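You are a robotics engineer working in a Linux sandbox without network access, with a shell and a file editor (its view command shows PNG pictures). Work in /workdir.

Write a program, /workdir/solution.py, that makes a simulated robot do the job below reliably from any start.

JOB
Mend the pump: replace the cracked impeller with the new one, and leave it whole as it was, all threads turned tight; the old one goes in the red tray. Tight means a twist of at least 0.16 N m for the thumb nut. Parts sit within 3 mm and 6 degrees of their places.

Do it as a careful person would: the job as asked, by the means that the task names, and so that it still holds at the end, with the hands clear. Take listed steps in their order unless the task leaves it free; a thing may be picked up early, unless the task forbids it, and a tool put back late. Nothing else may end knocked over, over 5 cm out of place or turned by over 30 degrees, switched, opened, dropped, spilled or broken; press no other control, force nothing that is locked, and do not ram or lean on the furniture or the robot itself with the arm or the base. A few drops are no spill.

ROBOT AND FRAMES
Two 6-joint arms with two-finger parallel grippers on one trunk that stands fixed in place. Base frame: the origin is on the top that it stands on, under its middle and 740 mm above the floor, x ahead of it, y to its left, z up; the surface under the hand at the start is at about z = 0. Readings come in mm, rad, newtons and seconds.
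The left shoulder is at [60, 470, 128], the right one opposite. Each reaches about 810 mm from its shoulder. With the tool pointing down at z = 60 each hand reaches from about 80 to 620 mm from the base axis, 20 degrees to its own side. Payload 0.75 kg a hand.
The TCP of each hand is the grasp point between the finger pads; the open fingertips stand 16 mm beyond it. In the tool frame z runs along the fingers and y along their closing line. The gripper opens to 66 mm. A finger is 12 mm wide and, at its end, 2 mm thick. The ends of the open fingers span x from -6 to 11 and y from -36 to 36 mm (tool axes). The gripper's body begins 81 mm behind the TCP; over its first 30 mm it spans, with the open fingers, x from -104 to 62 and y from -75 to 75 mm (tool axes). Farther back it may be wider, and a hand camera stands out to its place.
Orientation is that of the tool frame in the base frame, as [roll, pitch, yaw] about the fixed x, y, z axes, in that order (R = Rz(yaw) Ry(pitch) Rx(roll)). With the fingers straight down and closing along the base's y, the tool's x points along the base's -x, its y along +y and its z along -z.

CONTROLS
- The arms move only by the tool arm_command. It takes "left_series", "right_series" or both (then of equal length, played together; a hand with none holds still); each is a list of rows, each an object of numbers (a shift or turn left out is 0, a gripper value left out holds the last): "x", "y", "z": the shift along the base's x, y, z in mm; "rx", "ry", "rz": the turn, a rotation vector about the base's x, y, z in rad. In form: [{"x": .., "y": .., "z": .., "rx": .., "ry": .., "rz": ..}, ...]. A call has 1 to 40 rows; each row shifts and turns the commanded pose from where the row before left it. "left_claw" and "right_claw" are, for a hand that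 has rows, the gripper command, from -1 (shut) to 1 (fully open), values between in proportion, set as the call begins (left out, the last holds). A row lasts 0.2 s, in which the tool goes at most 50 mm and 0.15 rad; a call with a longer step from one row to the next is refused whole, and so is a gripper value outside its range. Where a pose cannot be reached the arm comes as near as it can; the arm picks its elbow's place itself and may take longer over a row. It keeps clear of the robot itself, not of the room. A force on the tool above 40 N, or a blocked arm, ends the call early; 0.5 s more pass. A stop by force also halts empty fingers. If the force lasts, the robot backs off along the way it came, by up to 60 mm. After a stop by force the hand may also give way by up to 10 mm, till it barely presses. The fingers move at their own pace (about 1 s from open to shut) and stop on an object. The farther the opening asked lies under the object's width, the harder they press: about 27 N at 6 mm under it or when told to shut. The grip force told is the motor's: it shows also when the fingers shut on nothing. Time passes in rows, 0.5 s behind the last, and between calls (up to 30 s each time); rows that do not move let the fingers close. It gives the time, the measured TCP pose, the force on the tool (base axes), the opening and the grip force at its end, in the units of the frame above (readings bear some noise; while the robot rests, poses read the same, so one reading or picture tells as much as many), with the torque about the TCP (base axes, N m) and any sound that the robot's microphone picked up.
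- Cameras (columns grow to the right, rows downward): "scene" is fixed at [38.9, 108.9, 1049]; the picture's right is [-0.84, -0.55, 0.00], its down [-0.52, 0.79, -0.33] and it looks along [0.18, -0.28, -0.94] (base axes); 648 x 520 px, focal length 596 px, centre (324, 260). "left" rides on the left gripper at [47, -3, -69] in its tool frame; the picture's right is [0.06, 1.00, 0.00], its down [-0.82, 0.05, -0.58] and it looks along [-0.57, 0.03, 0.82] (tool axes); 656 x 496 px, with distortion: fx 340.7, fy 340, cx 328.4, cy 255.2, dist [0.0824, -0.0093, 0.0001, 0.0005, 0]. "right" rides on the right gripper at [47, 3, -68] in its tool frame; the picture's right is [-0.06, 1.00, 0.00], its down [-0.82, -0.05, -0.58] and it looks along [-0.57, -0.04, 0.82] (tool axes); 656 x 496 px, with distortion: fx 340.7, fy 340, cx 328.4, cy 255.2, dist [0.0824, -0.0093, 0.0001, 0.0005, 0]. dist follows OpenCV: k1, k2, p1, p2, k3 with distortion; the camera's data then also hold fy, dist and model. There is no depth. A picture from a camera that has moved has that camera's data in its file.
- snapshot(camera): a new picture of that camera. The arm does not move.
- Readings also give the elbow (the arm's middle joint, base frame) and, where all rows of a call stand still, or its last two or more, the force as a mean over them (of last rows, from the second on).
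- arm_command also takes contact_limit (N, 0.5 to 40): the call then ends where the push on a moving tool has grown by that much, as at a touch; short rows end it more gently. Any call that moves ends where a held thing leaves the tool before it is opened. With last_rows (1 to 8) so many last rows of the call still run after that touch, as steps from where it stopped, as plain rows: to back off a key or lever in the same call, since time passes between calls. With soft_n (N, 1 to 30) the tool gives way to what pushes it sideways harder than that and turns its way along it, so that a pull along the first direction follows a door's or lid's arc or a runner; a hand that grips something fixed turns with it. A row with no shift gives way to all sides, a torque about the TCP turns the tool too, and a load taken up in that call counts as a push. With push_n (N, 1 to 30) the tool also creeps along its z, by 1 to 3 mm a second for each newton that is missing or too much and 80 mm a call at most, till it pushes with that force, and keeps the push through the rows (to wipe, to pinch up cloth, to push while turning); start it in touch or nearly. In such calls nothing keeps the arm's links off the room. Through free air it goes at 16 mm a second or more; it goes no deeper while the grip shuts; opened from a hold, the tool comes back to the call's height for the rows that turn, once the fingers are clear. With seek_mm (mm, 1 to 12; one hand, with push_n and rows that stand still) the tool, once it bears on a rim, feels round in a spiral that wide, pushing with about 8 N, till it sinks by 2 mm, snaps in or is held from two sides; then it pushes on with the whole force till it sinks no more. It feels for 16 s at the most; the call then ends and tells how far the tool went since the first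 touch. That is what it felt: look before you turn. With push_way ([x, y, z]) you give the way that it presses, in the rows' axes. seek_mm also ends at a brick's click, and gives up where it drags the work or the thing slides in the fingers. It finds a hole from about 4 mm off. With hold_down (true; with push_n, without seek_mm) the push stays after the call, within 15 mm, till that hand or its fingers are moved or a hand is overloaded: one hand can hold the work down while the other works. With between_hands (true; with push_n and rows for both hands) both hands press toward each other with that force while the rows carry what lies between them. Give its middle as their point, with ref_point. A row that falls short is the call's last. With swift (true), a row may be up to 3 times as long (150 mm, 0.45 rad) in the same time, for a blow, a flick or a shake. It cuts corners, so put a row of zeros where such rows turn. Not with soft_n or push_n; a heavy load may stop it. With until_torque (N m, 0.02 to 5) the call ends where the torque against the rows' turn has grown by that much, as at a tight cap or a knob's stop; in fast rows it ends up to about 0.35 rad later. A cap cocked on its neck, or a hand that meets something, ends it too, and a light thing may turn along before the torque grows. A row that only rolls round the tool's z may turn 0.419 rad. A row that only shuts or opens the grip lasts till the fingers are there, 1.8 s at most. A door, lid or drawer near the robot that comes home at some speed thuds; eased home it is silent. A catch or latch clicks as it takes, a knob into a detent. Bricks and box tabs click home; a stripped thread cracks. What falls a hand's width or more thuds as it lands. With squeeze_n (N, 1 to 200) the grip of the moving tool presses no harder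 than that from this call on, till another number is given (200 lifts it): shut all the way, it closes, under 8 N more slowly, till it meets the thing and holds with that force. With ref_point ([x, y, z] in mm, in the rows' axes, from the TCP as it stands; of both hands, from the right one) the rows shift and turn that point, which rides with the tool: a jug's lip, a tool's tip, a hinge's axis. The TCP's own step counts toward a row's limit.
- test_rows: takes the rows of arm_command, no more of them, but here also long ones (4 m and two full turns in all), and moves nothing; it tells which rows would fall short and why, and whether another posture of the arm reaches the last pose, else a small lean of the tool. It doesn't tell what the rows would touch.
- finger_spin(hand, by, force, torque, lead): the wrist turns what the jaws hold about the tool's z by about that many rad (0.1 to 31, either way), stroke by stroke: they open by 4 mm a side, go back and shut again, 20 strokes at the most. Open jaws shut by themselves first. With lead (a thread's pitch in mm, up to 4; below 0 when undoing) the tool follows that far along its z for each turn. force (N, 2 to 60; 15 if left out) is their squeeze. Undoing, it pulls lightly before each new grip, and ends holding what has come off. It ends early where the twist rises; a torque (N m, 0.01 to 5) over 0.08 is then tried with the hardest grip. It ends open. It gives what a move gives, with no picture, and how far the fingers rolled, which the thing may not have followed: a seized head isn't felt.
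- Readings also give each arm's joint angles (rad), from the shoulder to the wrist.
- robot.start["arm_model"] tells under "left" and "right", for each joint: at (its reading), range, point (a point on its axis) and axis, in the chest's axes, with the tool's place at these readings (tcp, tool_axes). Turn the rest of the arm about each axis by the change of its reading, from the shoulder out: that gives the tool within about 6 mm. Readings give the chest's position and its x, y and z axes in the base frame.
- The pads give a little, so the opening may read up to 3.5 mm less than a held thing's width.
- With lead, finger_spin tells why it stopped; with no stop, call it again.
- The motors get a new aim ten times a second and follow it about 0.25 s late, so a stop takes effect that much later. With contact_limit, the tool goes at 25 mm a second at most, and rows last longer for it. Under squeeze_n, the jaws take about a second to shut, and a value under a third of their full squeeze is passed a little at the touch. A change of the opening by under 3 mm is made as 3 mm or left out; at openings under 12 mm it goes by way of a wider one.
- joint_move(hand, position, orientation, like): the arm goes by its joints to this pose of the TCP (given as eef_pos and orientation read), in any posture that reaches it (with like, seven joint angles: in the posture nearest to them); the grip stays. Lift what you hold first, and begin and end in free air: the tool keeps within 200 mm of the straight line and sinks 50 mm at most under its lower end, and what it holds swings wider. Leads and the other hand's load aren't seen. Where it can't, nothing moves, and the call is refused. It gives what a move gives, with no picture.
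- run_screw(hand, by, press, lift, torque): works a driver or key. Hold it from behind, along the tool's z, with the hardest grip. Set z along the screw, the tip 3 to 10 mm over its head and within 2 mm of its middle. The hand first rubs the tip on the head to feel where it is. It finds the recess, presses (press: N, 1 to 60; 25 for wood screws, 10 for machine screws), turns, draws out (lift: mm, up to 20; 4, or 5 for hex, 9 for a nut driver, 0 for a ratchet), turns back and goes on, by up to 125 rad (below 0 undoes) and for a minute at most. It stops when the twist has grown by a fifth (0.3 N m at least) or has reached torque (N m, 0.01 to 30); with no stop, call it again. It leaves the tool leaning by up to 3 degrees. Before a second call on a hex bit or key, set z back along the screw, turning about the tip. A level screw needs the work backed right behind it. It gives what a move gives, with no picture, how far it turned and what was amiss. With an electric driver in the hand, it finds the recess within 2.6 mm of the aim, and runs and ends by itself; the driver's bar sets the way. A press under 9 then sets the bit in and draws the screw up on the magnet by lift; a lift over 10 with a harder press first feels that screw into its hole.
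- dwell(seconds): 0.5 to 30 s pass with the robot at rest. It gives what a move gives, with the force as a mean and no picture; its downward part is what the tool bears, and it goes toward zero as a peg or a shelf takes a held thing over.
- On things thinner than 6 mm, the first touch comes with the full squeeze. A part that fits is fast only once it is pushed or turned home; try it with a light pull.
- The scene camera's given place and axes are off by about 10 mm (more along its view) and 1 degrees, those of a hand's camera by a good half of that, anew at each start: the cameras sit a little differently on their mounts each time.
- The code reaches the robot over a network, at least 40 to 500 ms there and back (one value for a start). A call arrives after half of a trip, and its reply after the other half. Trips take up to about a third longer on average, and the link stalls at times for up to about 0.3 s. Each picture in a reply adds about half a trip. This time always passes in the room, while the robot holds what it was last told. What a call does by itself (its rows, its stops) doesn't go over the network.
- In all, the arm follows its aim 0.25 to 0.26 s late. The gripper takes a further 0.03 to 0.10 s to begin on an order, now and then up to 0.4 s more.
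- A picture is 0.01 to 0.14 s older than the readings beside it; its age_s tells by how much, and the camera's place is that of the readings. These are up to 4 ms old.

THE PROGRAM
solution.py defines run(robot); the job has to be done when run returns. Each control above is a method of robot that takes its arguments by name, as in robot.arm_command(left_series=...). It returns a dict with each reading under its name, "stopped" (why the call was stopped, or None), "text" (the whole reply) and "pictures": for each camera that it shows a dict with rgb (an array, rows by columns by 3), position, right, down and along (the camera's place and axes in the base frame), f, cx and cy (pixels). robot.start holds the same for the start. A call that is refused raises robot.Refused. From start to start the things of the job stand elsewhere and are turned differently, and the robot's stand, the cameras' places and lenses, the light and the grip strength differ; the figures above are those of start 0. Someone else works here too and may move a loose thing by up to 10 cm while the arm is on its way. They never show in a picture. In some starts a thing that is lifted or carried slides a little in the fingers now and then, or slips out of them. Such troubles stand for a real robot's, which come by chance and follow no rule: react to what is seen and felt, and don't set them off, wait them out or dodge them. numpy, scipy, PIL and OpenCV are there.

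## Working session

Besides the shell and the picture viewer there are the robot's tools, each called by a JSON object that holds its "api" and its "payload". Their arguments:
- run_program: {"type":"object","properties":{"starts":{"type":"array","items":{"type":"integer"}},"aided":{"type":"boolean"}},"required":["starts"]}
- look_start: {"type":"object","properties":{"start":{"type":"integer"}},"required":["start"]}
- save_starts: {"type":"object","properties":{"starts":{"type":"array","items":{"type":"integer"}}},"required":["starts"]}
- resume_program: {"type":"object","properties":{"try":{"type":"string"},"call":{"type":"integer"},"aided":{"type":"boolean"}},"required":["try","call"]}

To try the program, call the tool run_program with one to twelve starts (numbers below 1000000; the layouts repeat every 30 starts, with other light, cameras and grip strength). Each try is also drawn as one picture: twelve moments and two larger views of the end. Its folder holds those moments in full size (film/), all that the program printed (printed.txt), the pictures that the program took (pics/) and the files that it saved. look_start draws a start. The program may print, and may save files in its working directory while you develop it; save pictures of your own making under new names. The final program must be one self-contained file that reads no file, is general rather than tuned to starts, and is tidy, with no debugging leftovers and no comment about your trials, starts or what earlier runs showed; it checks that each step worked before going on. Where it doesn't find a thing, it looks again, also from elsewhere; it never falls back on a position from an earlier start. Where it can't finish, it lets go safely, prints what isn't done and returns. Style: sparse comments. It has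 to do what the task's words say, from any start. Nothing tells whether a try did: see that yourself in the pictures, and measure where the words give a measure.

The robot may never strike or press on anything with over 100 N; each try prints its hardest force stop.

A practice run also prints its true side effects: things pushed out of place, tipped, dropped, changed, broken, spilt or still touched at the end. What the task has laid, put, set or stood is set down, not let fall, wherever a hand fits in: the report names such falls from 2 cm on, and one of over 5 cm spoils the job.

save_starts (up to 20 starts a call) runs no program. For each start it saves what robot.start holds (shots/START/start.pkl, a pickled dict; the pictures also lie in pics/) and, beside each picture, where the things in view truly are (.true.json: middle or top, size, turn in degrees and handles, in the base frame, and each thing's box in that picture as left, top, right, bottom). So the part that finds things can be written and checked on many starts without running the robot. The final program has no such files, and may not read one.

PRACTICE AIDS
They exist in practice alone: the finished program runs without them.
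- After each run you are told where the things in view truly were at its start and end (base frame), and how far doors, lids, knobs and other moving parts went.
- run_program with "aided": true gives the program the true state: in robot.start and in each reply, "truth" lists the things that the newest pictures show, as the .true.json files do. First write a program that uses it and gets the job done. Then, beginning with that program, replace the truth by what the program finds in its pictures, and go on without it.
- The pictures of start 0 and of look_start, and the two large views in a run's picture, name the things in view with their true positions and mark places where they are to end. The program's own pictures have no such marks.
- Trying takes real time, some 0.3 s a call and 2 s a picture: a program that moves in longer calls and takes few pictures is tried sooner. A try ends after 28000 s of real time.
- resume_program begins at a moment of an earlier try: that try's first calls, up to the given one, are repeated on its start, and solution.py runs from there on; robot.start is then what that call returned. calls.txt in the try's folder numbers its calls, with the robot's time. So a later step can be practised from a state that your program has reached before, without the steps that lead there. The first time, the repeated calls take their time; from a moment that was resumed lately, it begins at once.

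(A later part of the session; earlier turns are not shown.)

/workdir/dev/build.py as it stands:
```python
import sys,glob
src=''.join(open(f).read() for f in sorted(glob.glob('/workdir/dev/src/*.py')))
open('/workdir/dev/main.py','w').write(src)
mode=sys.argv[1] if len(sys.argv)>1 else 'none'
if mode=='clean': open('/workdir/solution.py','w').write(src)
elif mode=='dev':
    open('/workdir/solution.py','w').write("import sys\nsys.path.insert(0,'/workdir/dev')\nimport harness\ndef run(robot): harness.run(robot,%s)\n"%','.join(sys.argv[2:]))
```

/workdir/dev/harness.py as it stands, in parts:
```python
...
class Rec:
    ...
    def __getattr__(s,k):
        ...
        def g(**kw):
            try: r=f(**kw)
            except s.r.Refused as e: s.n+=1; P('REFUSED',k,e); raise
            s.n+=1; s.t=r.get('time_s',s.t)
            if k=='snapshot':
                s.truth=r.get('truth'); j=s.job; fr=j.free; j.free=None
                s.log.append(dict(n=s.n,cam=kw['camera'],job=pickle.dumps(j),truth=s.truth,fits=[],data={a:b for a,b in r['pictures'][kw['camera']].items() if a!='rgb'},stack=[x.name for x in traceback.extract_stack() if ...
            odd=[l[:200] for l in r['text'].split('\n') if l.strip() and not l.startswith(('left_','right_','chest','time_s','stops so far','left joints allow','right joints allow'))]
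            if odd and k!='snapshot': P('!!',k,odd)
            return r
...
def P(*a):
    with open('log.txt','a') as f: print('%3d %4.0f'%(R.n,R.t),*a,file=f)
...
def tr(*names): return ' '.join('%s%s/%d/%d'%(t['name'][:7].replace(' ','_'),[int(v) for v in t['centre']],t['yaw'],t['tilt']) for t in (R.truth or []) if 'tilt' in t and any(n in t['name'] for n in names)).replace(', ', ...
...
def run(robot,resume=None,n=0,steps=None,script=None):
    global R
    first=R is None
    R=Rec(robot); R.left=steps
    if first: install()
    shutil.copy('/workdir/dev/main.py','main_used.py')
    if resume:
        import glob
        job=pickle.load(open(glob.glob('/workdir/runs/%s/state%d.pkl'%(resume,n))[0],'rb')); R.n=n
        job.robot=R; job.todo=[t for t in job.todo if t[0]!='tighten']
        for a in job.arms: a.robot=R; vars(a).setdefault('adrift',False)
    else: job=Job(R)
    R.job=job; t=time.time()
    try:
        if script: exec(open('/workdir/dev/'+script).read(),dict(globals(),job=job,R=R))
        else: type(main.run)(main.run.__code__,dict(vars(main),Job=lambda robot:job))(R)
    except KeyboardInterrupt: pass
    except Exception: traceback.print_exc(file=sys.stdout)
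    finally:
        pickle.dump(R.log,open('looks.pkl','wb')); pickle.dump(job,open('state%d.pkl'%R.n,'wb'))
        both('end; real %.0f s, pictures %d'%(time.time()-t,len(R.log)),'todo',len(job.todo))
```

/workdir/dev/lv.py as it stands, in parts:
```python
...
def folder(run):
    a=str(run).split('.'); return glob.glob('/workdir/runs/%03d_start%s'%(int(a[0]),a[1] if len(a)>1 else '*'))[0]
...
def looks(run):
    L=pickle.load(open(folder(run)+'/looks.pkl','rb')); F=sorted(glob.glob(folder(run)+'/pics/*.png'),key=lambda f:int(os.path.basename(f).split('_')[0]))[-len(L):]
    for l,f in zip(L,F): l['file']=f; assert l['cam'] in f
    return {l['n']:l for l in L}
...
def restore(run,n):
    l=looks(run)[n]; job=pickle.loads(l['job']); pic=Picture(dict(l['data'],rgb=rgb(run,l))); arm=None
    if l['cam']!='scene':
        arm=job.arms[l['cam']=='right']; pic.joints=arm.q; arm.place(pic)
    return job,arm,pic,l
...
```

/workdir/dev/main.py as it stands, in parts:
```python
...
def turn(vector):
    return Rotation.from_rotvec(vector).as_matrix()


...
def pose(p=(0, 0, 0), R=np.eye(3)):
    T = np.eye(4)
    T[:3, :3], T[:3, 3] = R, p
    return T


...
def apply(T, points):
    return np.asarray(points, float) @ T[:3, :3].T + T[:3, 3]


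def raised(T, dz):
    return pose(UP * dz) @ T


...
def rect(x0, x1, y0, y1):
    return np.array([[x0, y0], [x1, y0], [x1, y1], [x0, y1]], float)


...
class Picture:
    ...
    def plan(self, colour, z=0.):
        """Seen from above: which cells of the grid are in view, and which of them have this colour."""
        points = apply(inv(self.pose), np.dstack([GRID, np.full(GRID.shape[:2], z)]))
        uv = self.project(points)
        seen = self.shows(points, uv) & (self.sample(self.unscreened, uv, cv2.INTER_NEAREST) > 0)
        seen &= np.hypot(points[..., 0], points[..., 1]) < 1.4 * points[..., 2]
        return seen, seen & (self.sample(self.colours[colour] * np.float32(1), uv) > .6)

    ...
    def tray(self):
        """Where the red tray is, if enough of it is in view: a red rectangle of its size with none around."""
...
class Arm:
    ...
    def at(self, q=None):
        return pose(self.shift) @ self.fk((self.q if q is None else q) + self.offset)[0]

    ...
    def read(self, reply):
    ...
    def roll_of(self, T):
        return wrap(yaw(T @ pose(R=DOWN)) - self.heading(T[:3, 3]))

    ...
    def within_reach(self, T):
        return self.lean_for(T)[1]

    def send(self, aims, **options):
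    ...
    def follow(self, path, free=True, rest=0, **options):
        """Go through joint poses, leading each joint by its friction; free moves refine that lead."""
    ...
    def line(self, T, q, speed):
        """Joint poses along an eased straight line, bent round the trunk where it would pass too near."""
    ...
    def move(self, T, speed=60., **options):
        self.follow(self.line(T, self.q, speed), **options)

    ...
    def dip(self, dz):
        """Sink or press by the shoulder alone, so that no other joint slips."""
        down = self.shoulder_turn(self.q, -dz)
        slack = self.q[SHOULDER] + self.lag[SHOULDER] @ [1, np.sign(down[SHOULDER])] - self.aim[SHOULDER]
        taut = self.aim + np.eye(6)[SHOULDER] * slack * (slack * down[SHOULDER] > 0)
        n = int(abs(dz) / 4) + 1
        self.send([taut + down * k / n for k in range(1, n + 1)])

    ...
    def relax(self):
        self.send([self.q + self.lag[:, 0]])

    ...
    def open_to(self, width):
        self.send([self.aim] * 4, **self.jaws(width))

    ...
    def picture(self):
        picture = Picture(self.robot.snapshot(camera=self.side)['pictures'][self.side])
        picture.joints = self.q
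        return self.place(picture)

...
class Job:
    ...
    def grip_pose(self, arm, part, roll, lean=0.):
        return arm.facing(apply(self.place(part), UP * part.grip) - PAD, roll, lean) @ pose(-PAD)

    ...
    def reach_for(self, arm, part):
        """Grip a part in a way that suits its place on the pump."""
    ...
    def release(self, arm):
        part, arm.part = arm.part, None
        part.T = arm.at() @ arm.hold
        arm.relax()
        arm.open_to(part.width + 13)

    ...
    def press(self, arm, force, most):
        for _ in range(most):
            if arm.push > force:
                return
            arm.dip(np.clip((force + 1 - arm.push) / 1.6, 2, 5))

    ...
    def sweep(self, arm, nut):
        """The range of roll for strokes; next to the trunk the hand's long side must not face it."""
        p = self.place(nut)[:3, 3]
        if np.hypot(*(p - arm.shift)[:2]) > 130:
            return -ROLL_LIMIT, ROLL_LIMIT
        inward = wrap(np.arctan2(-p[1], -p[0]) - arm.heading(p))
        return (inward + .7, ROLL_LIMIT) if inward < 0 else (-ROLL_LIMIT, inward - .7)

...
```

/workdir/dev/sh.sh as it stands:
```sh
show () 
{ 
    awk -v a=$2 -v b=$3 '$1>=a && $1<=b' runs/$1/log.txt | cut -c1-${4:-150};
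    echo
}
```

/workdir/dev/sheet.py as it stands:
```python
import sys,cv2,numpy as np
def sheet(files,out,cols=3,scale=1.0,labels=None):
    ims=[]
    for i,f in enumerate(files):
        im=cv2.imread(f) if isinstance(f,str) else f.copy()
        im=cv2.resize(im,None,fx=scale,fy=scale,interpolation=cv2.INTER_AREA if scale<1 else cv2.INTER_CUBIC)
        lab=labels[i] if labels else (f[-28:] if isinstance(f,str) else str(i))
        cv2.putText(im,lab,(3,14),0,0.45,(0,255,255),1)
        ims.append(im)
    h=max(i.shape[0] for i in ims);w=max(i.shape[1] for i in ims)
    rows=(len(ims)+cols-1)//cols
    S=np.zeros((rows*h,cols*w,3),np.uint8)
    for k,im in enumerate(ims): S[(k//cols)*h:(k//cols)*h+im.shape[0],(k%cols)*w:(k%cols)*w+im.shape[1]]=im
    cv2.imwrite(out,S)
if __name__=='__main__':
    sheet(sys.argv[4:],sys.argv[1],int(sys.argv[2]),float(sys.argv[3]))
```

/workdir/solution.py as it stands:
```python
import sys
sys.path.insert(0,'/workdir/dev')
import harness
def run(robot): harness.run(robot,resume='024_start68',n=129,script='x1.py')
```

```bash
cd /workdir; tail -25 runs/025_start68/log.txt | cut -c1-150
```

```text
129  255   approach
130  259    travel [233.1   5.4 151.4] err [ 0.6  0.3  1.8 -0.3  0.2 -0.1] push -1.5
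131  259    look l sc 0.77 [234.3   5.1  -0.5] yaw -90.0 tilt 0.4 tcp [232.2   5.5 149.7] drain_p[249,12,49]/-89/0
131  259    measure shaft cap sc 0.86 0.81 believed 0.00 shaft_c[244,12,96]/-89/0
132  261    move [233.5   5.2 132. ] err [ 1.   0.9  1.4 -0.2 -0.   0.2] push 1.3
133  263    move [233.5   5.2 108. ] err [ 0.7  0.3  0.9 -0.2 -0.   0.1] push 1.5
134  263    look l sc 0.72 [234.2   5.1   0.1] yaw -89.8 tilt 0.3 tcp [232.8   4.8 107. ] drain_p[249,12,49]/-89/0
134  263    measure shaft cap sc 0.82 -0.58 believed 0.49 shaft_c[244,12,96]/-89/0
135  264   grip
137  266 ## gripped z 105.5 push -0.2 tw 0.02 op 13.0 drain_p[249,12,49]/-89/0 shaft_c[244,12,96]/-89/0
138  267 !! arm_command ['heard: pop']
138  267    dip -1.2 z 105.4 push 0.2 op 13.0
139  268    dip -1.2 z 107.5 push 0.6 op 13.0
140  269    dip -1.2 z 107.6 push -1.7 op 13.0
141  270    dip -1.2 z 107.9 push -2.6 op 13.0
142  270    dip -1.2 z 109.3 push -1.4 op 13.0
143  271    dip -1.2 z 109.8 push -1.9 op 13.0
144  271 ## pulled z 109.8 push -1.9 tw 0.01 op 13.0 drain_p[249,12,49]/-89/0 shaft_c[243,12,100]/-90/0
144  271 ## end; real 20 s, pictures 4 todo 7
```

```bash
cd /workdir; tail -8 runs/023_start12/log.txt | cut -c1-120; sed -i "s/if odd and k!='snapshot': P('!!',k,odd)/odd=[l for l in odd if k!='snapshot' or 'heard' in l]\n            if odd: P('!!',k,odd)/" dev/harness.py; cat > dev/x1.py <<'E'
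arm=job.arms[0]; cap=job.cap
def say(s):
    arm.picture(); P('##',s,'z %.1f push %.1f tw %.2f op %.1f'%(arm.at()[2,3],arm.push,arm.twist,arm.opening),tr('drain','cap'))
job.reach_for(arm,cap)
g=arm.at()
for k in range(3): arm.send([arm.aim]*3); say('wait')
job.press(arm,14,6); say('pressed')
job.release(arm); arm.send([arm.aim]*5); say('released')
arm.open_to(0)
for k in range(2): arm.send([arm.aim]*5); say('wait')
g=arm.at()
def pull(f):
    for _ in range(8):
        if arm.push<-f or arm.at()[2,3]>g[2,3]+4: break
        arm.dip(-1.2)
pull(6); say('pulled')
def off(): return arm.at()[2,3]>g[2,3]+3.5 and arm.push>-5
a=arm.aim.copy()
for name,j,d in (('roll',5,.25),('wrist pitch',4,.06),('wrist yaw',3,.06),('base',0,.015)):
    if off(): break
    e=np.eye(6)[j]*d
    arm.send([a+e/2,a+e,a+e,a,a-e,a-e,a]); say(name)
if not off():
    arm.dip(-8); say('hang'); arm.send([arm.aim]*20); say('hang')
E
python dev/build.py dev resume=\'024_start68\' n=129 script=\'x1.py\'
```

```text
140  276    measure shaft cap sc 1.00 -0.29 believed 0.34 shaft_c[159,105,96]/-95/0
141  278    settle 1 [-0.9 -0.6 -0.3  0.1 -0.1  0.1] -> [-0.4 -0.6  0.2  0.  -0.1  0.1]
142  278   grip
144  281    dip -1.0 z 107.3 push -4.5 op 13.6
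145  282 !! arm_command ['heard: pop']
145  282 ## pull 10 2 z 18.659877073088495 push -2.3
146  282 ## drain_p[164,105,49]/-95/0 shaft_c[158,107,115]/-95/0
146  282 ## end; real 26 s, pictures 3 todo 7
```

{"api": "resume_program", "payload": {"try": "024_start68", "call": 129, "aided": true}}

```text
start 68: the program ran to its end; ended at 306 s after 47 calls; force stops 0; side effects: pump clip is still touched; picture: runs/026_start68/film.png
truly, at the start (base frame, mm): drain pump middle [249.0, 13.0, 49.0], turned -89.0 degrees; new impeller middle [188.0, 334.0, 20.0], turned 160.0 degrees; pump cover middle [243.0, 12.0, 100.0], turned -89.0 degrees; thumb nut middle [242.0, 64.0, 93.0], turned -89.0 degrees; thumb nut middle [245.0, -40.0, 93.0], turned -89.0 degrees; red tray top [213.0, -183.0, 4.0], turned -88.0 degrees; pump leaflet middle [551.0, -129.0, 133.0], turned -90.0 degrees; red tray middle [213.0, -183.0, 7.0], turned -88.0 degrees; small red t-shirt middle [396.0, 254.0, 11.0], its own corners (two of the hem, then the upper outer ends) [[505.0, 281.0, 12.0], [505.0, 207.0, 8.0], [426.0, 188.0, 9.0], [424.0, 319.0, 11.0]], the middle of its top edge [508.0, 259.0, 8.0], 27% lying open; spares tray middle [188.0, 334.0, 7.0], turned -110.0 degrees
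truly, at the end (base frame, mm): drain pump middle [249.0, 15.0, 52.0], turned -91.0 degrees; pump cover middle [238.0, 183.0, 28.0], turned -81.0 degrees; shaft cap middle [245.0, 14.0, 99.0], turned -91.0 degrees; thumb nut middle [153.0, 139.0, 16.0], turned -174.0 degrees; thumb nut middle [345.0, -99.0, 16.0], turned 179.0 degrees; cracked impeller middle [245.0, 15.0, 76.0], turned -91.0 degrees; red tray top [213.0, -183.0, 4.0], turned -88.0 degrees; red tray middle [213.0, -183.0, 7.0], turned -88.0 degrees; small red t-shirt middle [396.0, 254.0, 11.0], its own corners (two of the hem, then the upper outer ends) [[505.0, 281.0, 12.0], [505.0, 207.0, 8.0], [426.0, 188.0, 9.0], [424.0, 319.0, 11.0]], the middle of its top edge [508.0, 259.0, 8.0], 27% lying open; pump leaflet middle [551.0, -129.0, 133.0], turned -90.0 degrees; spares tray middle [188.0, 334.0, 7.0], turned -110.0 degrees
176 end; real 82 s, pictures 16 todo 7
```

```bash
cd /workdir; tail -n +9 runs/026_start68/log.txt | cut -c1-150
```

```text
138  267    settle 4 [-1.2 -0.2  0.3  0.1 -0.3 -0.1] -> [-0.4  0.2  0.1  0.2  0.1  0.1]
139  268   grip
140  269 !! arm_command ['heard: pop']
142  270 ## wait z 109.5 push -0.2 tw -0.02 op 13.5 drain_p[249,12,49]/-89/0 shaft_c[244,12,97]/-89/0
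144  272 ## wait z 109.8 push -1.2 tw 0.00 op 13.5 drain_p[249,12,49]/-89/0 shaft_c[244,12,97]/-89/0
146  273 ## wait z 110.0 push -0.2 tw 0.00 op 13.5 drain_p[249,12,49]/-89/0 shaft_c[244,12,97]/-89/0
147  275    dip 5.0 z 109.5 push 6.9 op 13.5
148  276    dip 5.0 z 109.2 push 9.5 op 13.5
149  277 !! arm_command ['heard: snap']
149  277    dip 3.4 z 108.2 push 12.5 op 13.5
150  277    dip 2.0 z 108.2 push 15.3 op 13.5
151  277 ## pressed z 108.2 push 15.3 tw 0.00 op 13.5 drain_p[249,12,49]/-89/0 shaft_c[244,12,96]/-89/1
151  277   release
155  282 ## released z 107.4 push 0.1 tw 0.03 op 26.5 drain_p[249,12,49]/-89/0 shaft_c[244,12,96]/-89/0
158  286 ## wait z 106.8 push 0.2 tw -0.01 op 13.0 drain_p[249,12,49]/-89/0 shaft_c[244,12,96]/-89/1
160  288 ## wait z 106.8 push -0.3 tw 0.00 op 13.0 drain_p[249,12,49]/-89/0 shaft_c[244,12,96]/-90/1
161  289    dip -1.2 z 106.8 push -4.6 op 13.0
162  290    dip -1.2 z 107.0 push -4.0 op 13.0
163  290    dip -1.2 z 107.0 push -7.0 op 13.0
164  290 ## pulled z 107.0 push -7.0 tw -0.01 op 13.0 drain_p[249,13,49]/-89/0 shaft_c[244,13,96]/-91/1
166  293 ## roll z 107.5 push -7.3 tw -0.05 op 13.0 drain_p[250,13,50]/-92/1 shaft_c[244,14,97]/-92/1
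168  295 ## wrist pitch z 107.9 push -6.8 tw -0.01 op 13.0 drain_p[248,14,50]/-91/1 shaft_c[244,14,97]/-92/1
170  297 ## wrist yaw z 108.3 push -6.8 tw -0.07 op 13.0 drain_p[249,15,50]/-92/1 shaft_c[245,14,98]/-92/1
172  300 ## base z 108.7 push -7.1 tw 0.01 op 13.0 drain_p[251,14,51]/-91/1 shaft_c[246,13,98]/-91/1
173  301    dip -8.0 z 109.4 push -9.2 op 13.0
174  301 ## hang z 109.4 push -9.2 tw -0.01 op 13.0 drain_p[249,15,51]/-91/1 shaft_c[245,14,98]/-91/1
176  306 ## hang z 110.7 push -8.8 tw -0.05 op 13.0 drain_p[249,15,52]/-91/1 shaft_c[245,14,99]/-91/1
176  306 ## end; real 82 s, pictures 16 todo 7
```

```bash
cd /workdir; cat > dev/x1.py <<'E'
arm=job.arms[0]; cap=job.cap
def say(s):
    arm.picture(); P('##',s,'z %.1f push %.1f tw %.2f op %.1f'%(arm.at()[2,3],arm.push,arm.twist,arm.opening),tr('drain','cap'))
job.reach_for(arm,cap)
arm.send([arm.aim]*5); say('wait')
def resnap():
    arm.relax(); job.press(arm,14,6); arm.relax(); say('pressed')
resnap()
for k in range(2):
    job.release(arm); arm.open_to(0); arm.send([arm.aim]*5); say('regrip')
for pull in (0,1):
  for name,j,d in (('base',0,.02),('wrist pitch',4,.1),('wrist yaw',3,.1),('roll',5,.3)):
    arm.relax()
    if pull: arm.dip(-.1)
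    a=arm.aim.copy(); e=np.eye(6)[j]*d
    arm.send([a+e/2,a+e,a+e,a+e,a,a-e,a-e,a-e,a]); say(name)
    arm.relax(); arm.dip(4)
arm.relax(); arm.dip(-.1)
g=arm.at(); a=arm.aim.copy()
for dz in (40,70,110):
    arm.read(R.arm_command(left_series=[dict(z=dz),dict(z=-dz*.7)],swift=True)); say('swift %d'%dz)
    if arm.push>-5: break
    arm.read(R.arm_command(left_series=[dict(z=-dz*.3/8)]*8)); arm.dip(12); arm.relax(); arm.dip(-.1)
E
python dev/build.py dev resume=\'024_start68\' n=129 script=\'x1.py\'
```

```text
(no output)
```

{"api": "resume_program", "payload": {"try": "024_start68", "call": 129, "aided": true}}

```text
start 68: the program ran to its end; ended at 280 s after 21 calls; force stops 0; side effects: pump clip is still touched; picture: runs/027_start68/film.png
truly, at the start (base frame, mm): drain pump middle [249.0, 13.0, 49.0], turned -89.0 degrees; new impeller middle [188.0, 334.0, 20.0], turned 160.0 degrees; pump cover middle [243.0, 12.0, 100.0], turned -89.0 degrees; thumb nut middle [242.0, 64.0, 93.0], turned -89.0 degrees; thumb nut middle [245.0, -40.0, 93.0], turned -89.0 degrees; red tray top [213.0, -183.0, 4.0], turned -88.0 degrees; pump leaflet middle [551.0, -129.0, 133.0], turned -90.0 degrees; red tray middle [213.0, -183.0, 7.0], turned -88.0 degrees; small red t-shirt middle [396.0, 254.0, 11.0], its own corners (two of the hem, then the upper outer ends) [[505.0, 281.0, 12.0], [505.0, 207.0, 8.0], [426.0, 188.0, 9.0], [424.0, 319.0, 11.0]], the middle of its top edge [508.0, 259.0, 8.0], 27% lying open; spares tray middle [188.0, 334.0, 7.0], turned -110.0 degrees
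truly, at the end (base frame, mm): drain pump middle [249.0, 12.0, 49.0], turned -89.0 degrees; pump cover middle [238.0, 183.0, 28.0], turned -81.0 degrees; shaft cap middle [244.0, 12.0, 96.0], turned -90.0 degrees; thumb nut middle [153.0, 139.0, 16.0], turned -174.0 degrees; thumb nut middle [345.0, -99.0, 16.0], turned 179.0 degrees; cracked impeller middle [244.0, 12.0, 73.0], turned -89.0 degrees; red tray top [213.0, -183.0, 4.0], turned -88.0 degrees; red tray middle [213.0, -183.0, 7.0], turned -88.0 degrees; small red t-shirt middle [396.0, 254.0, 11.0], its own corners (two of the hem, then the upper outer ends) [[505.0, 281.0, 12.0], [505.0, 207.0, 8.0], [426.0, 188.0, 9.0], [424.0, 319.0, 11.0]], the middle of its top edge [508.0, 259.0, 8.0], 27% lying open; pump leaflet middle [551.0, -129.0, 133.0], turned -90.0 degrees; spares tray middle [188.0, 334.0, 7.0], turned -110.0 degrees
Traceback (most recent call last):
  File "/workdir/dev/harness.py", line 89, in run
    if script: exec(open('/workdir/dev/'+script).read(),dict(globals(),job=job,R=R))
               ~~~~^^^^^^^^^^^^^^^^^^^^^^^^^^^^^^^^^^^^^^^^^^^^^^^^^^^^^^^^^^^^^^^^^
  File "<string>", line 10, in <module>
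  File "/workdir/dev/harness.py", line 36, in g
    r=f(self,*a,**k)
  File "/workdir/dev/main.py", line 1123, in release
    part.T = arm.at() @ arm.hold
    ^^^^^^
AttributeError: 'NoneType' object has no attribute 'T' and no __dict__ for setting new attributes
150 end; real 40 s, pictures 5 todo 7
```

```bash
cd /workdir; tail -n +9 runs/027_start68/log.txt | grep -v " dip " | cut -c1-150
```

```text
135  264   grip
138  268 ## wait z 107.8 push 0.2 tw -0.01 op 13.5 drain_p[249,12,49]/-89/0 shaft_c[244,12,96]/-89/0
145  274 ## pressed z 107.7 push 2.6 tw 0.03 op 13.5 drain_p[249,12,49]/-89/0 shaft_c[244,12,96]/-89/0
145  274   release
150  280 ## regrip z 106.5 push 0.3 tw 0.02 op 13.0 drain_p[249,12,49]/-89/0 shaft_c[244,12,96]/-90/0
150  280   release
150  280 ## end; real 40 s, pictures 5 todo 7
```

```bash
cd /workdir; sed -i "s/    job.release(arm); arm.open_to(0)/    arm.relax(); arm.open_to(26); arm.open_to(0)/" dev/x1.py; sed -i 's/traceback.print_exc(file=sys.stdout)/both(traceback.format_exc()[-700:])/' dev/harness.py
```

```text
(no output)
```

{"api": "resume_program", "payload": {"try": "024_start68", "call": 129, "aided": true}}

```text
start 68: the program ran to its end; ended at 336 s after 74 calls; force stops 0; side effects: pump clip is still touched; picture: runs/028_start68/film.png
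truly, at the start (base frame, mm): drain pump middle [249.0, 13.0, 49.0], turned -89.0 degrees; new impeller middle [188.0, 334.0, 20.0], turned 160.0 degrees; pump cover middle [243.0, 12.0, 100.0], turned -89.0 degrees; thumb nut middle [242.0, 64.0, 93.0], turned -89.0 degrees; thumb nut middle [245.0, -40.0, 93.0], turned -89.0 degrees; red tray top [213.0, -183.0, 4.0], turned -88.0 degrees; pump leaflet middle [551.0, -129.0, 133.0], turned -90.0 degrees; red tray middle [213.0, -183.0, 7.0], turned -88.0 degrees; small red t-shirt middle [396.0, 254.0, 11.0], its own corners (two of the hem, then the upper outer ends) [[505.0, 281.0, 12.0], [505.0, 207.0, 8.0], [426.0, 188.0, 9.0], [424.0, 319.0, 11.0]], the middle of its top edge [508.0, 259.0, 8.0], 27% lying open; spares tray middle [188.0, 334.0, 7.0], turned -110.0 degrees
truly, at the end (base frame, mm): drain pump middle [252.0, 8.0, 49.0], turned -99.0 degrees; pump cover middle [238.0, 183.0, 28.0], turned -81.0 degrees; shaft cap middle [247.0, 7.0, 113.0], turned -91.0 degrees; thumb nut middle [153.0, 139.0, 16.0], turned -174.0 degrees; thumb nut middle [345.0, -99.0, 16.0], turned 179.0 degrees; cracked impeller middle [247.0, 8.0, 73.0], turned -99.0 degrees; red tray top [213.0, -183.0, 4.0], turned -88.0 degrees; red tray middle [213.0, -183.0, 7.0], turned -88.0 degrees; small red t-shirt middle [396.0, 254.0, 11.0], its own corners (two of the hem, then the upper outer ends) [[505.0, 281.0, 12.0], [505.0, 207.0, 8.0], [426.0, 188.0, 9.0], [424.0, 319.0, 11.0]], the middle of its top edge [508.0, 259.0, 8.0], 27% lying open; pump leaflet middle [551.0, -129.0, 133.0], turned -90.0 degrees; spares tray middle [188.0, 334.0, 7.0], turned -110.0 degrees
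203 end; real 145 s, pictures 15 todo 7
```

```bash
cd /workdir; tail -n +9 runs/028_start68/log.txt | grep -v " dip " | cut -c1-150
```

```text
135  264   grip
138  268 ## wait z 106.7 push 2.0 tw 0.03 op 13.0 drain_p[249,12,49]/-89/0 shaft_c[244,12,96]/-89/0
145  273 ## pressed z 106.5 push 6.2 tw 0.02 op 13.0 drain_p[249,12,49]/-89/0 shaft_c[244,12,96]/-90/0
150  280 ## regrip z 106.3 push 1.0 tw -0.03 op 13.0 drain_p[249,12,49]/-89/0 shaft_c[244,12,96]/-90/0
155  286 ## regrip z 106.2 push 1.2 tw 0.01 op 13.0 drain_p[249,12,49]/-89/0 shaft_c[244,12,96]/-91/0
157  289 !! arm_command ['heard: pop']
158  289 ## base z 105.6 push 0.6 tw -0.03 op 13.0 drain_p[249,12,49]/-88/0 shaft_c[244,12,95]/-90/1
163  295 ## wrist pitch z 106.6 push 0.6 tw -0.01 op 13.0 drain_p[251,9,49]/-89/0 shaft_c[245,10,96]/-90/1
168  300 ## wrist yaw z 109.0 push -0.7 tw 0.01 op 13.0 drain_p[248,8,49]/-99/0 shaft_c[243,8,98]/-90/2
173  306 ## roll z 107.8 push 0.0 tw 0.03 op 13.0 drain_p[248,8,49]/-99/0 shaft_c[243,8,98]/-91/2
179  312 ## base z 107.7 push -1.2 tw 0.03 op 13.0 drain_p[248,8,49]/-99/0 shaft_c[243,8,97]/-91/2
185  318 ## wrist pitch z 107.8 push -0.1 tw 0.01 op 13.0 drain_p[249,4,49]/-99/0 shaft_c[244,6,97]/-90/3
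191  324 ## wrist yaw z 109.9 push -1.5 tw -0.04 op 13.0 drain_p[252,8,49]/-99/0 shaft_c[247,8,99]/-90/3
197  331 ## roll z 108.3 push 0.0 tw -0.02 op 13.0 drain_p[252,8,49]/-99/0 shaft_c[247,8,98]/-91/3
203  336 ## swift 40 z 125.4 push 0.3 tw -0.01 op 13.0 drain_p[252,8,49]/-99/0 shaft_c[247,7,114]/-91/3
203  336 ## end; real 145 s, pictures 15 todo 7
```

```bash
cd /workdir; cat > dev/x1.py <<'E'
arm=job.arms[0]; cap=job.cap
def say(s):
    arm.picture(); P('##',s,'z %.1f push %.1f tw %.2f op %.1f'%(arm.at()[2,3],arm.push,arm.twist,arm.opening),tr('drain','cap'))
heard=[]
f=R.r.arm_command
def spy(**k):
    r=f(**k); heard.extend(w for w in ('pop','snap') if w in r['text']); return r
class Spy:
    def __getattr__(s,k): return spy if k=='arm_command' else getattr(rob,k)
rob=R.r; R.r=Spy()
for rep in range(3):
    job.reach_for(arm,cap); say('gripped')
    for d in (.01,.015,.02,.03,.04):
        if heard[-1:]==['pop']: break
        a=arm.aim.copy(); e=np.eye(6)[0]*d
        arm.send([a+e,a+e,a,a-e,a-e,a]); say('rock %.3f'%d)
    arm.relax(); job.press(arm,15,8); say('pressed')
    job.release(arm); arm.move(raised(arm.at(),30))
E
python dev/build.py dev resume=\'024_start68\' n=129 script=\'x1.py\'
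```

```text
(no output)
```

{"api": "resume_program", "payload": {"try": "024_start68", "call": 129, "aided": true}}

```text
start 68: the program ran to its end; ended at 336 s after 76 calls; force stops 0; side effects: none; picture: runs/029_start68/film.png
truly, at the start (base frame, mm): drain pump middle [249.0, 13.0, 49.0], turned -89.0 degrees; new impeller middle [188.0, 334.0, 20.0], turned 160.0 degrees; pump cover middle [243.0, 12.0, 100.0], turned -89.0 degrees; thumb nut middle [242.0, 64.0, 93.0], turned -89.0 degrees; thumb nut middle [245.0, -40.0, 93.0], turned -89.0 degrees; red tray top [213.0, -183.0, 4.0], turned -88.0 degrees; pump leaflet middle [551.0, -129.0, 133.0], turned -90.0 degrees; red tray middle [213.0, -183.0, 7.0], turned -88.0 degrees; small red t-shirt middle [396.0, 254.0, 11.0], its own corners (two of the hem, then the upper outer ends) [[505.0, 281.0, 12.0], [505.0, 207.0, 8.0], [426.0, 188.0, 9.0], [424.0, 319.0, 11.0]], the middle of its top edge [508.0, 259.0, 8.0], 27% lying open; spares tray middle [188.0, 334.0, 7.0], turned -110.0 degrees
truly, at the end (base frame, mm): drain pump middle [251.0, 17.0, 49.0], turned -86.0 degrees; pump cover middle [238.0, 183.0, 28.0], turned -81.0 degrees; shaft cap middle [245.0, 17.0, 96.0], turned -89.0 degrees; thumb nut middle [153.0, 139.0, 16.0], turned -174.0 degrees; thumb nut middle [345.0, -99.0, 16.0], turned 179.0 degrees; cracked impeller middle [246.0, 17.0, 73.0], turned -86.0 degrees; red tray top [213.0, -183.0, 4.0], turned -88.0 degrees; red tray middle [213.0, -183.0, 7.0], turned -88.0 degrees; small red t-shirt middle [396.0, 254.0, 11.0], its own corners (two of the hem, then the upper outer ends) [[505.0, 281.0, 12.0], [505.0, 207.0, 8.0], [426.0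, 188.0, 9.0], [424.0, 319.0, 11.0]], the middle of its top edge [508.0, 259.0, 8.0], 27% lying open; pump leaflet middle [551.0, -129.0, 133.0], turned -90.0 degrees; spares tray middle [188.0, 334.0, 7.0], turned -110.0 degrees
205 end; real 143 s, pictures 22 todo 7
```

```bash
cd /workdir; grep -E "##|!!" runs/029_start68/log.txt | cut -c1-150
```

```text
140  269 !! arm_command ['heard: pop']
141  269 ## gripped z 108.8 push -0.1 tw -0.02 op 13.5 drain_p[249,12,49]/-89/0 shaft_c[244,12,96]/-89/0
145  274 !! arm_command ['heard: snap']
147  274 ## pressed z 108.4 push 17.1 tw -0.01 op 13.5 drain_p[249,12,49]/-89/0 shaft_c[244,12,96]/-88/1
158  287 ## gripped z 108.0 push 0.7 tw 0.00 op 13.5 drain_p[249,12,49]/-89/0 shaft_c[244,12,96]/-89/0
160  290 ## rock 0.010 z 108.2 push 0.6 tw -0.02 op 13.5 drain_p[249,12,49]/-89/0 shaft_c[244,12,96]/-89/0
162  292 ## rock 0.015 z 108.2 push 0.2 tw 0.01 op 13.5 drain_p[249,12,49]/-89/0 shaft_c[244,12,96]/-89/0
164  294 ## rock 0.020 z 108.2 push 0.6 tw -0.04 op 13.5 drain_p[249,12,49]/-89/0 shaft_c[244,12,96]/-90/0
166  296 ## rock 0.030 z 108.1 push 0.2 tw 0.00 op 13.5 drain_p[249,12,49]/-89/0 shaft_c[244,12,96]/-90/0
168  298 ## rock 0.040 z 108.2 push -1.3 tw 0.01 op 13.5 drain_p[251,14,49]/-87/0 shaft_c[246,14,96]/-90/0
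174  303 ## pressed z 107.9 push 15.3 tw 0.03 op 13.5 drain_p[250,14,49]/-87/0 shaft_c[245,14,96]/-90/1
185  316 ## gripped z 107.8 push 1.6 tw -0.02 op 13.5 drain_p[250,15,49]/-87/0 shaft_c[245,15,96]/-91/0
187  318 ## rock 0.010 z 107.8 push 1.8 tw -0.04 op 13.5 drain_p[250,15,49]/-87/0 shaft_c[245,15,96]/-90/0
189  320 ## rock 0.015 z 107.7 push 3.2 tw -0.02 op 13.5 drain_p[250,15,49]/-87/0 shaft_c[245,15,96]/-91/0
191  322 ## rock 0.020 z 107.7 push 4.2 tw 0.01 op 13.5 drain_p[250,15,49]/-87/0 shaft_c[245,15,96]/-91/0
193  324 ## rock 0.030 z 107.7 push -2.6 tw -0.01 op 13.5 drain_p[251,17,49]/-88/0 shaft_c[246,16,96]/-91/0
195  326 ## rock 0.040 z 107.7 push -1.5 tw -0.02 op 13.5 drain_p[251,17,49]/-86/0 shaft_c[245,17,96]/-90/0
202  332 ## pressed z 107.7 push 15.3 tw 0.02 op 13.5 drain_p[251,17,49]/-86/0 shaft_c[245,16,96]/-89/1
205  336 ## end; real 143 s, pictures 22 todo 7
```

```bash
cd /workdir; python - <<'E'
s=open('dev/x1.py').read()
s=s[:s.index('for rep in range(3)')]+'''
for rep in range(3):
    job.reach_for(arm,cap); say('gripped')
    for d in (.02,.04,.07,.11):
      for ax in ((1,0,0),(0,1,0)):
        if heard[-1:]==['pop']: break
        T=arm.at(); q=arm.q; c=pose([0,0,12])
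        A,B=(arm.ik(T@c@pose(R=turn(np.array(ax)*d*s))@inv(c),q) for s in (1,-1))
        arm.follow([(q+A)/2,A,A,q,B,B,q],free=False); arm.relax(); say('tilt %s %.3f'%(ax,d))
    if heard[-1:]!=['pop']:
        for dz in (40,70,110):
            arm.relax(); arm.dip(-.1)
            arm.read(R.arm_command(left_series=[dict(z=dz),dict(z=-dz*.7)],swift=True)); say('swift %d'%dz)
            if arm.push>-5: break
            arm.read(R.arm_command(left_series=[dict(z=-dz*.3/8)]*8)); arm.dip(12)
        break
    arm.relax(); job.press(arm,15,8); say('pressed')
    job.release(arm); arm.move(raised(arm.at(),30))
'''
open('dev/x1.py','w').write(s)
E
```

```text
(no output)
```

{"api": "resume_program", "payload": {"try": "024_start68", "call": 129, "aided": true}}

```text
start 68: the program ran to its end; ended at 352 s after 90 calls; force stops 0; side effects: pump clip is still touched; picture: runs/030_start68/film.png
truly, at the start (base frame, mm): drain pump middle [249.0, 13.0, 49.0], turned -89.0 degrees; new impeller middle [188.0, 334.0, 20.0], turned 160.0 degrees; pump cover middle [243.0, 12.0, 100.0], turned -89.0 degrees; thumb nut middle [242.0, 64.0, 93.0], turned -89.0 degrees; thumb nut middle [245.0, -40.0, 93.0], turned -89.0 degrees; red tray top [213.0, -183.0, 4.0], turned -88.0 degrees; pump leaflet middle [551.0, -129.0, 133.0], turned -90.0 degrees; red tray middle [213.0, -183.0, 7.0], turned -88.0 degrees; small red t-shirt middle [396.0, 254.0, 11.0], its own corners (two of the hem, then the upper outer ends) [[505.0, 281.0, 12.0], [505.0, 207.0, 8.0], [426.0, 188.0, 9.0], [424.0, 319.0, 11.0]], the middle of its top edge [508.0, 259.0, 8.0], 27% lying open; spares tray middle [188.0, 334.0, 7.0], turned -110.0 degrees
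truly, at the end (base frame, mm): drain pump middle [235.0, 19.0, 49.0], turned -93.0 degrees; pump cover middle [238.0, 183.0, 28.0], turned -81.0 degrees; shaft cap middle [230.0, 19.0, 96.0], turned -91.0 degrees; thumb nut middle [153.0, 139.0, 16.0], turned -174.0 degrees; thumb nut middle [345.0, -99.0, 16.0], turned 179.0 degrees; cracked impeller middle [231.0, 19.0, 73.0], turned -93.0 degrees; red tray top [213.0, -183.0, 4.0], turned -88.0 degrees; red tray middle [213.0, -183.0, 7.0], turned -88.0 degrees; small red t-shirt middle [396.0, 254.0, 11.0], its own corners (two of the hem, then the upper outer ends) [[505.0, 281.0, 12.0], [505.0, 207.0, 8.0], [426.0, 188.0, 9.0], [424.0, 319.0, 11.0]], the middle of its top edge [508.0, 259.0, 8.0], 27% lying open; spares tray middle [188.0, 334.0, 7.0], turned -110.0 degrees; pump leaflet middle [551.0, -129.0, 133.0], turned -90.0 degrees
219 end; real 223 s, pictures 24 todo 7
```

```bash
cd /workdir; grep -E "##|!!" runs/030_start68/log.txt | cut -c1-150
```

```text
138  267 ## gripped z 106.4 push -0.1 tw -0.01 op 13.0 drain_p[249,12,49]/-89/0 shaft_c[244,12,96]/-89/0
141  270 ## tilt (1, 0, 0) 0.020 z 106.4 push -0.2 tw 0.05 op 13.0 drain_p[249,12,49]/-89/0 shaft_c[244,12,96]/-90/0
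144  273 ## tilt (0, 1, 0) 0.020 z 106.3 push 2.5 tw -0.01 op 13.0 drain_p[248,13,49]/-89/0 shaft_c[243,13,96]/-89/0
147  276 ## tilt (1, 0, 0) 0.040 z 106.3 push -0.1 tw 0.03 op 13.0 drain_p[248,13,49]/-89/0 shaft_c[243,13,96]/-90/0
150  279 ## tilt (0, 1, 0) 0.040 z 106.4 push 4.9 tw 0.00 op 13.0 drain_p[248,14,49]/-89/0 shaft_c[243,14,96]/-90/0
153  282 ## tilt (1, 0, 0) 0.070 z 106.4 push -0.5 tw -0.02 op 13.0 drain_p[248,14,49]/-89/0 shaft_c[243,14,96]/-89/0
154  284 !! arm_command ['heard: pop']
156  285 ## tilt (0, 1, 0) 0.070 z 107.4 push 2.0 tw 0.01 op 13.0 drain_p[247,15,49]/-90/0 shaft_c[242,14,97]/-90/3
160  290 !! arm_command ['heard: snap']
162  290 ## pressed z 106.2 push 16.4 tw 0.02 op 13.0 drain_p[247,15,49]/-90/0 shaft_c[242,15,96]/-90/3
177  307 ## gripped z 107.3 push -0.4 tw -0.02 op 13.0 drain_p[247,15,49]/-90/0 shaft_c[242,15,96]/-90/0
180  310 ## tilt (1, 0, 0) 0.020 z 107.2 push 0.1 tw 0.00 op 13.0 drain_p[247,15,49]/-90/0 shaft_c[242,15,96]/-89/1
183  313 ## tilt (0, 1, 0) 0.020 z 106.6 push -0.3 tw 0.01 op 13.0 drain_p[247,16,49]/-90/0 shaft_c[242,16,96]/-90/1
186  316 ## tilt (1, 0, 0) 0.040 z 106.6 push 0.6 tw 0.02 op 13.0 drain_p[247,16,49]/-91/0 shaft_c[242,16,96]/-90/1
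189  319 ## tilt (0, 1, 0) 0.040 z 106.6 push 0.8 tw -0.02 op 13.0 drain_p[246,16,49]/-91/0 shaft_c[241,17,96]/-91/0
192  323 ## tilt (1, 0, 0) 0.070 z 106.6 push 0.0 tw -0.04 op 13.0 drain_p[247,16,49]/-91/0 shaft_c[241,16,96]/-90/0
195  326 ## tilt (0, 1, 0) 0.070 z 106.9 push 0.4 tw -0.01 op 13.0 drain_p[245,17,49]/-91/0 shaft_c[240,17,96]/-90/1
198  329 ## tilt (1, 0, 0) 0.110 z 106.2 push 3.1 tw 0.02 op 13.0 drain_p[244,18,49]/-92/0 shaft_c[239,18,96]/-90/1
201  332 ## tilt (0, 1, 0) 0.110 z 106.5 push 0.1 tw -0.02 op 13.0 drain_p[241,20,49]/-92/0 shaft_c[236,20,96]/-90/1
205  335 ## swift 40 z 118.5 push -6.8 tw -0.01 op 13.0 drain_p[241,19,60]/-91/1 shaft_c[237,19,107]/-89/1
211  342 ## swift 70 z 127.7 push -8.8 tw -0.03 op 13.0 drain_p[238,18,68]/-92/2 shaft_c[234,18,115]/-90/2
217  348 ## swift 110 z 134.7 push -8.1 tw -0.02 op 13.0 drain_p[237,20,75]/-94/2 shaft_c[233,20,122]/-92/2
219  352 ## end; real 223 s, pictures 24 todo 7
```

```bash
cd /workdir/dev; cat > an21.py <<'E'
from lv import *
job=pickle.load(open(folder('24.64')+'/state71.pkl','rb'))
arm=job.arms[1]; nut=job.nuts[1] if job.nuts[1].fitted else job.nuts[0]
print(np.round(arm.limits,2).T, np.degrees(arm.offset), arm.q, job.sweep(arm,nut))
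T=arm.within_reach(raised(job.grip_pose(arm,nut,job.sweep(arm,nut)[0]),45))
print(arm.roll_of(T),arm.roll_of(arm.at()),T[:3,3])
q=arm.q+np.eye(6)[5]*(arm.roll_of(T)-arm.roll_of(arm.at())); print(np.round(q,2))
arm.limits=arm.limits*2
for k in arm.line(T,q,140)[::3]: print(np.round(k,2).tolist())
E
python an21.py; cd ..; . dev/sh.sh; show 024_start60 194 214 170 | grep -v -E "settle|dip|move|travel"; show 024_start71 205 211 170| grep -v -E "settle|dip|move|travel"; show 024_start73 375 380 170; grep -A12 "find_tray" runs/024_start60/log.txt | tail -14 | cut -c1-150
```

```text
[[-3.  -1.8  0.  -3.  -1.8 -3. ]
 [ 3.   1.2  3.1  3.   2.2  3. ]] [ 0.  -0.  -0.6  2.5  3.   2.9] [ 0.3 -0.7  2.1 -0.   1.7 -0.2] (-2.8, np.float64(0.9988284190226768))
-2.8 -0.007822386691641814 [151.  -10.2 157.3]
[ 0.3 -0.7  2.  -0.   1.7 -3. ]
[0.37, -0.66, 2.06, -0.04, 1.71, -3.0]
[0.57, -0.63, 2.07, -0.04, 1.67, -3.01]
[0.86, -0.54, 2.05, -0.04, 1.58, -3.01]
[1.12, -0.33, 1.96, -0.04, 1.47, -2.97]
[1.29, -0.06, 1.77, -0.04, 1.39, -2.94]
[1.37, 0.18, 1.52, -0.04, 1.39, -2.92]
[1.42, 0.35, 1.32, -0.04, 1.43, -2.91]
[1.43, 0.45, 1.18, -0.04, 1.47, -2.91]
194  332    check_hold sc 0.77 hold [-0.1  0.3 35.5] tilt -1.1 op 13.6 new_imp[168,-15,119]/147/2
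194  332    look l sc 0.73 [182.9 -11.6  -0.7] yaw -136.0 tilt 0.3 tcp [183.  -10.4 138.5] drain_p[171,-20,49]/-135/0
196  333    check_hold sc 0.73 hold [-0.2  0.3 35.6] tilt -1.1 op 13.6 new_imp[167,-16,119]/147/2
196  333    look l sc 0.73 [183.1 -11.2  -0.8] yaw -135.9 tilt 0.3 tcp [182.1 -10.5 138.7] drain_p[171,-20,49]/-135/0
199  335    check_hold sc 0.73 hold [-0.1  0.3 35.5] tilt -1.1 op 13.6 new_imp[167,-16,106]/146/1
199  335    look l sc 0.73 [183.2 -11.8  -0.6] yaw -136.0 tilt 0.4 tcp [182.2 -11.9 125.7] drain_p[171,-20,49]/-135/0
199  335   push_home
202  340   release
206  344    look l sc 0.75 [182.8 -11.4  -0.4] yaw -136.0 tilt 0.4 tcp [182.9 -13.8 117. ] drain_p[171,-20,49]/-135/0
206  344    measure new impeller sc 0.77 4.02 believed 0.00 new_imp[167,-17,73]/147/0
206  344 ## Trouble: the new impeller is not on its seat.
206  344   recover
206  344   back_off
209  348   find_pump
211  350    calibrate left 1.00 [ 50.   -2.  -74.6] [-34.5  -0.2  86.4] offset [ 0.   0.4 -0.8  1.9  0.3 -3.9]
211  350    look l sc 0.82 [184.4 -12.4  -1.5] yaw -135.8 tilt 0.5 tcp [171.7  35.3 253.2] drain_p[171,-20,49]/-135/0
212  352   approach
214  358    look r sc 0.79 [179.2 -16.5  -0.3] yaw -134.4 tilt 0.4 tcp [182.1 -13.6 138.3] drain_p[171,-20,49]/-135/0
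214  358    measure new impeller sc 0.85 1.51 believed 4.02 new_imp[167,-17,73]/147/0

206  381   release
210  385    look l sc 0.77 [215.9  77.8  -0.1] yaw -71.0 tilt 0.0 tcp [215.5  78.2 116.4] drain_p[229,84,49]/-70/0
210  385    measure new impeller sc 0.64 2.72 believed 0.00 new_imp[225,81,73]/176/0
210  385 ## Trouble: the new impeller is not on its seat.
210  385   recover
210  385   back_off

375  765    travel [ 250.7 -112.3  102.5] err [-0.1  1.   3.8  0.3 -0.3 -0.4] push 2.1
376  765    match thumb nut [ 252.3 -109.6    1.5] yaw 73 sc 0.79 share 1.00 thumb_n[184,66,93]/99/0 thumb_n[259,-98,16]/152/0
376  765    roomy 0
377  768    move [ 252.3 -109.6   58.5] err [-0.2  1.3  1.1  0.3  0.1 -0.1] push 0.8
378  770    move [ 252.3 -109.6   34.5] err [ 1.9 -0.2 -0.2 -0.2 -0.2  0.1] push 1.5
379  770    match thumb nut NONE thumb_n[184,66,93]/99/0 thumb_n[171,-106,16]/149/0
379  770    match thumb nut NONE thumb_n[184,66,93]/99/0 thumb_n[171,-106,16]/149/0
379  770 ## Trouble: the thumb nut is not where it was.
379  770   recover
379  770   back_off

--
158  287   find_tray
159  291    travel [ 211.6 -267.2  170. ] err [ 2.4  0.8 -1.6 -0.5  0.  -0.2] push 0.4
161  293    travel [ 128.8 -272.1  170. ] err [-1.2  0.4 -2.  -0.4  0.5  0.2] push 0.4
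163  296    travel [ 265.9 -264.   170. ] err [-2.  -2.7  0.1 -0.3 -0.2  0.1] push -1.3
164  296   carry
165  298    travel [ 259.7 -228.3   80.2] err [ 0.8 -0.7  1.6  0.   0.2 -0.1] push 1.6
166  298    check_hold sc 0.84 hold [-0.2 -0.1 43.5] tilt -1.6 op 12.9 cracked[249,-226,52]/-153/1
166  298   set_down
167  300    move [ 259.  -229.1   55.5] err [-0.2  0.4  0.4  0.1 -0.2  0.1] push 1.3
168  302    move [ 259.  -229.1   46.5] err [ 0.2  0.7  0.8  0.  -0.   0.1] push 3.4
169  302    dip 2.0 z 45.5 push 7.8 op 12.9
169  302   release
172  306    move [ 258.6 -229.9   80.6] err [ 0.3 -0.  -1.3  0.1 -0.   0.3] push -3.0
```

```bash
cd /workdir; python dev/lv.py 24.60 3 .8 160 162 164 206 214; python dev/lv.py 24.60 | tr ')' '\n' | grep tray | head
```

```text
(no output)
```

View /workdir/dev/a.png

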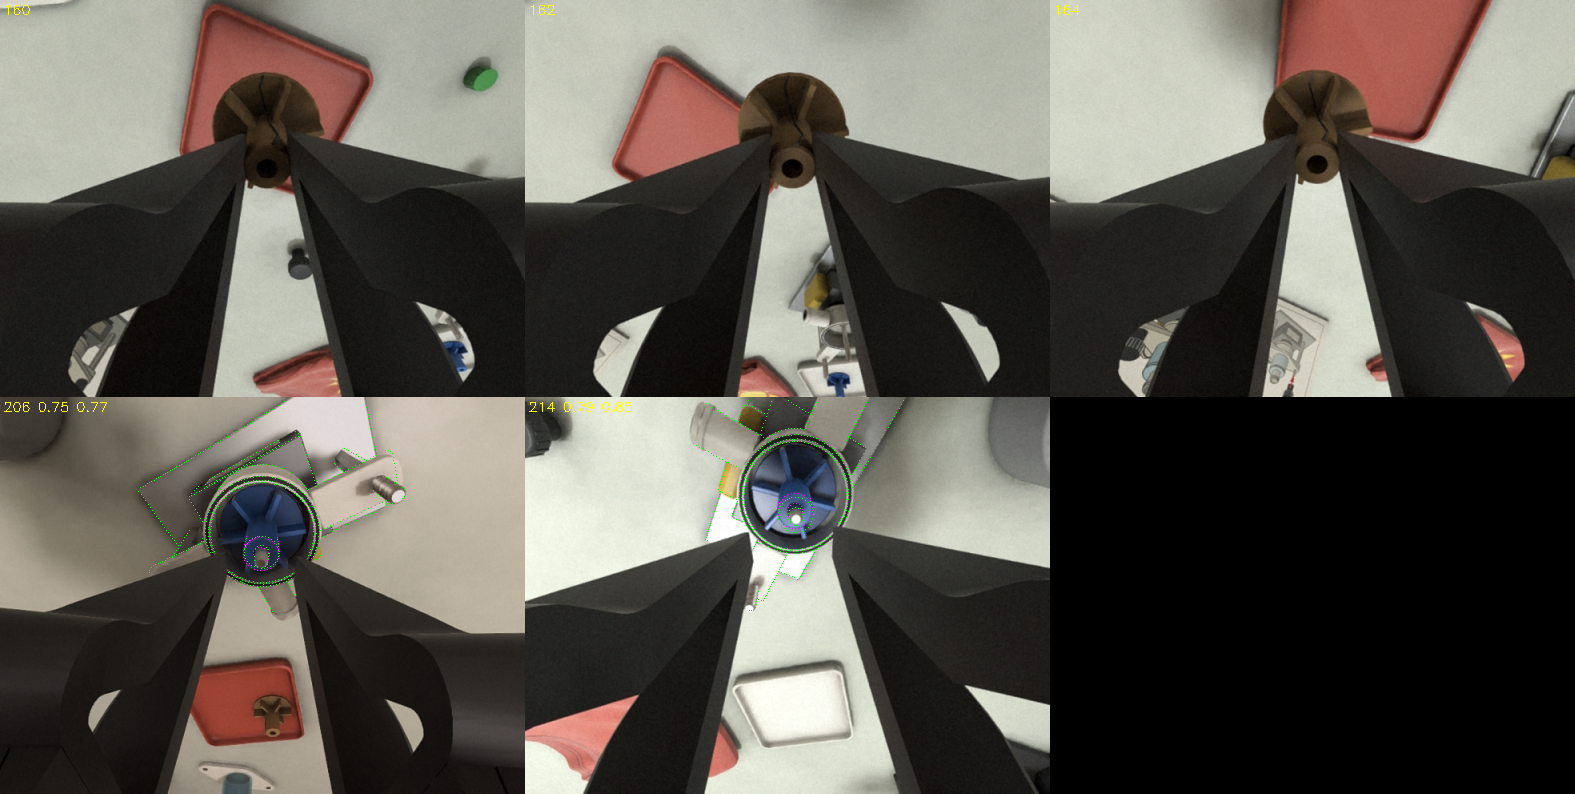

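```bash
cd /workdir/dev; cat > an22.py <<'E'
from lv import *
ims=[]
L=looks('24.60'); ns=[n for n,l in L.items() if 'find_tray' in l['stack'] or l['cam']=='scene']
for n in ns:
    job,arm,pic,l=restore('24.60',n)
    seen,red=pic.plan('red',10.); T=pic.tray()
    im=np.dstack([seen*120,seen*120,seen*120+red*130]).astype(np.uint8)[40:130,20:130]
    im=cv2.resize(im,None,fx=3,fy=3,interpolation=cv2.INTER_NEAREST)
    if T is not None:
        c=apply(T,np.c_[rect(-65,65,-60,60),np.zeros(4)])[:,:2]; uv=((c-GRID[40,20])/CELL+.5)*3
        cv2.polylines(im,[uv[:,::-1].astype(np.int32)],True,(0,255,0))
    print(n,None if T is None else T[:2,3]); ims.append(im)
sheet(ims,'/workdir/dev/a.png',5,1,[str(n) for n in ns])
E
python an22.py; python - <<'E'
import json,glob
for s in (0,1,2,7):
    for t in json.load(open(glob.glob('/workdir/shots/%d/pics/*scene*.true.json'%s)[0])):
        if 'red tray' in t['name'] and 'size' in t: print(s,t['size'],end=';')
E
```

```text
3 [ 236. -248.]
149 [ 232. -240.]
160 None
162 None
164 [ 260. -228.]Traceback (most recent call last):
  File "<stdin>", line 4, in <module>
TypeError: string indices must be integers, not 'str'
```

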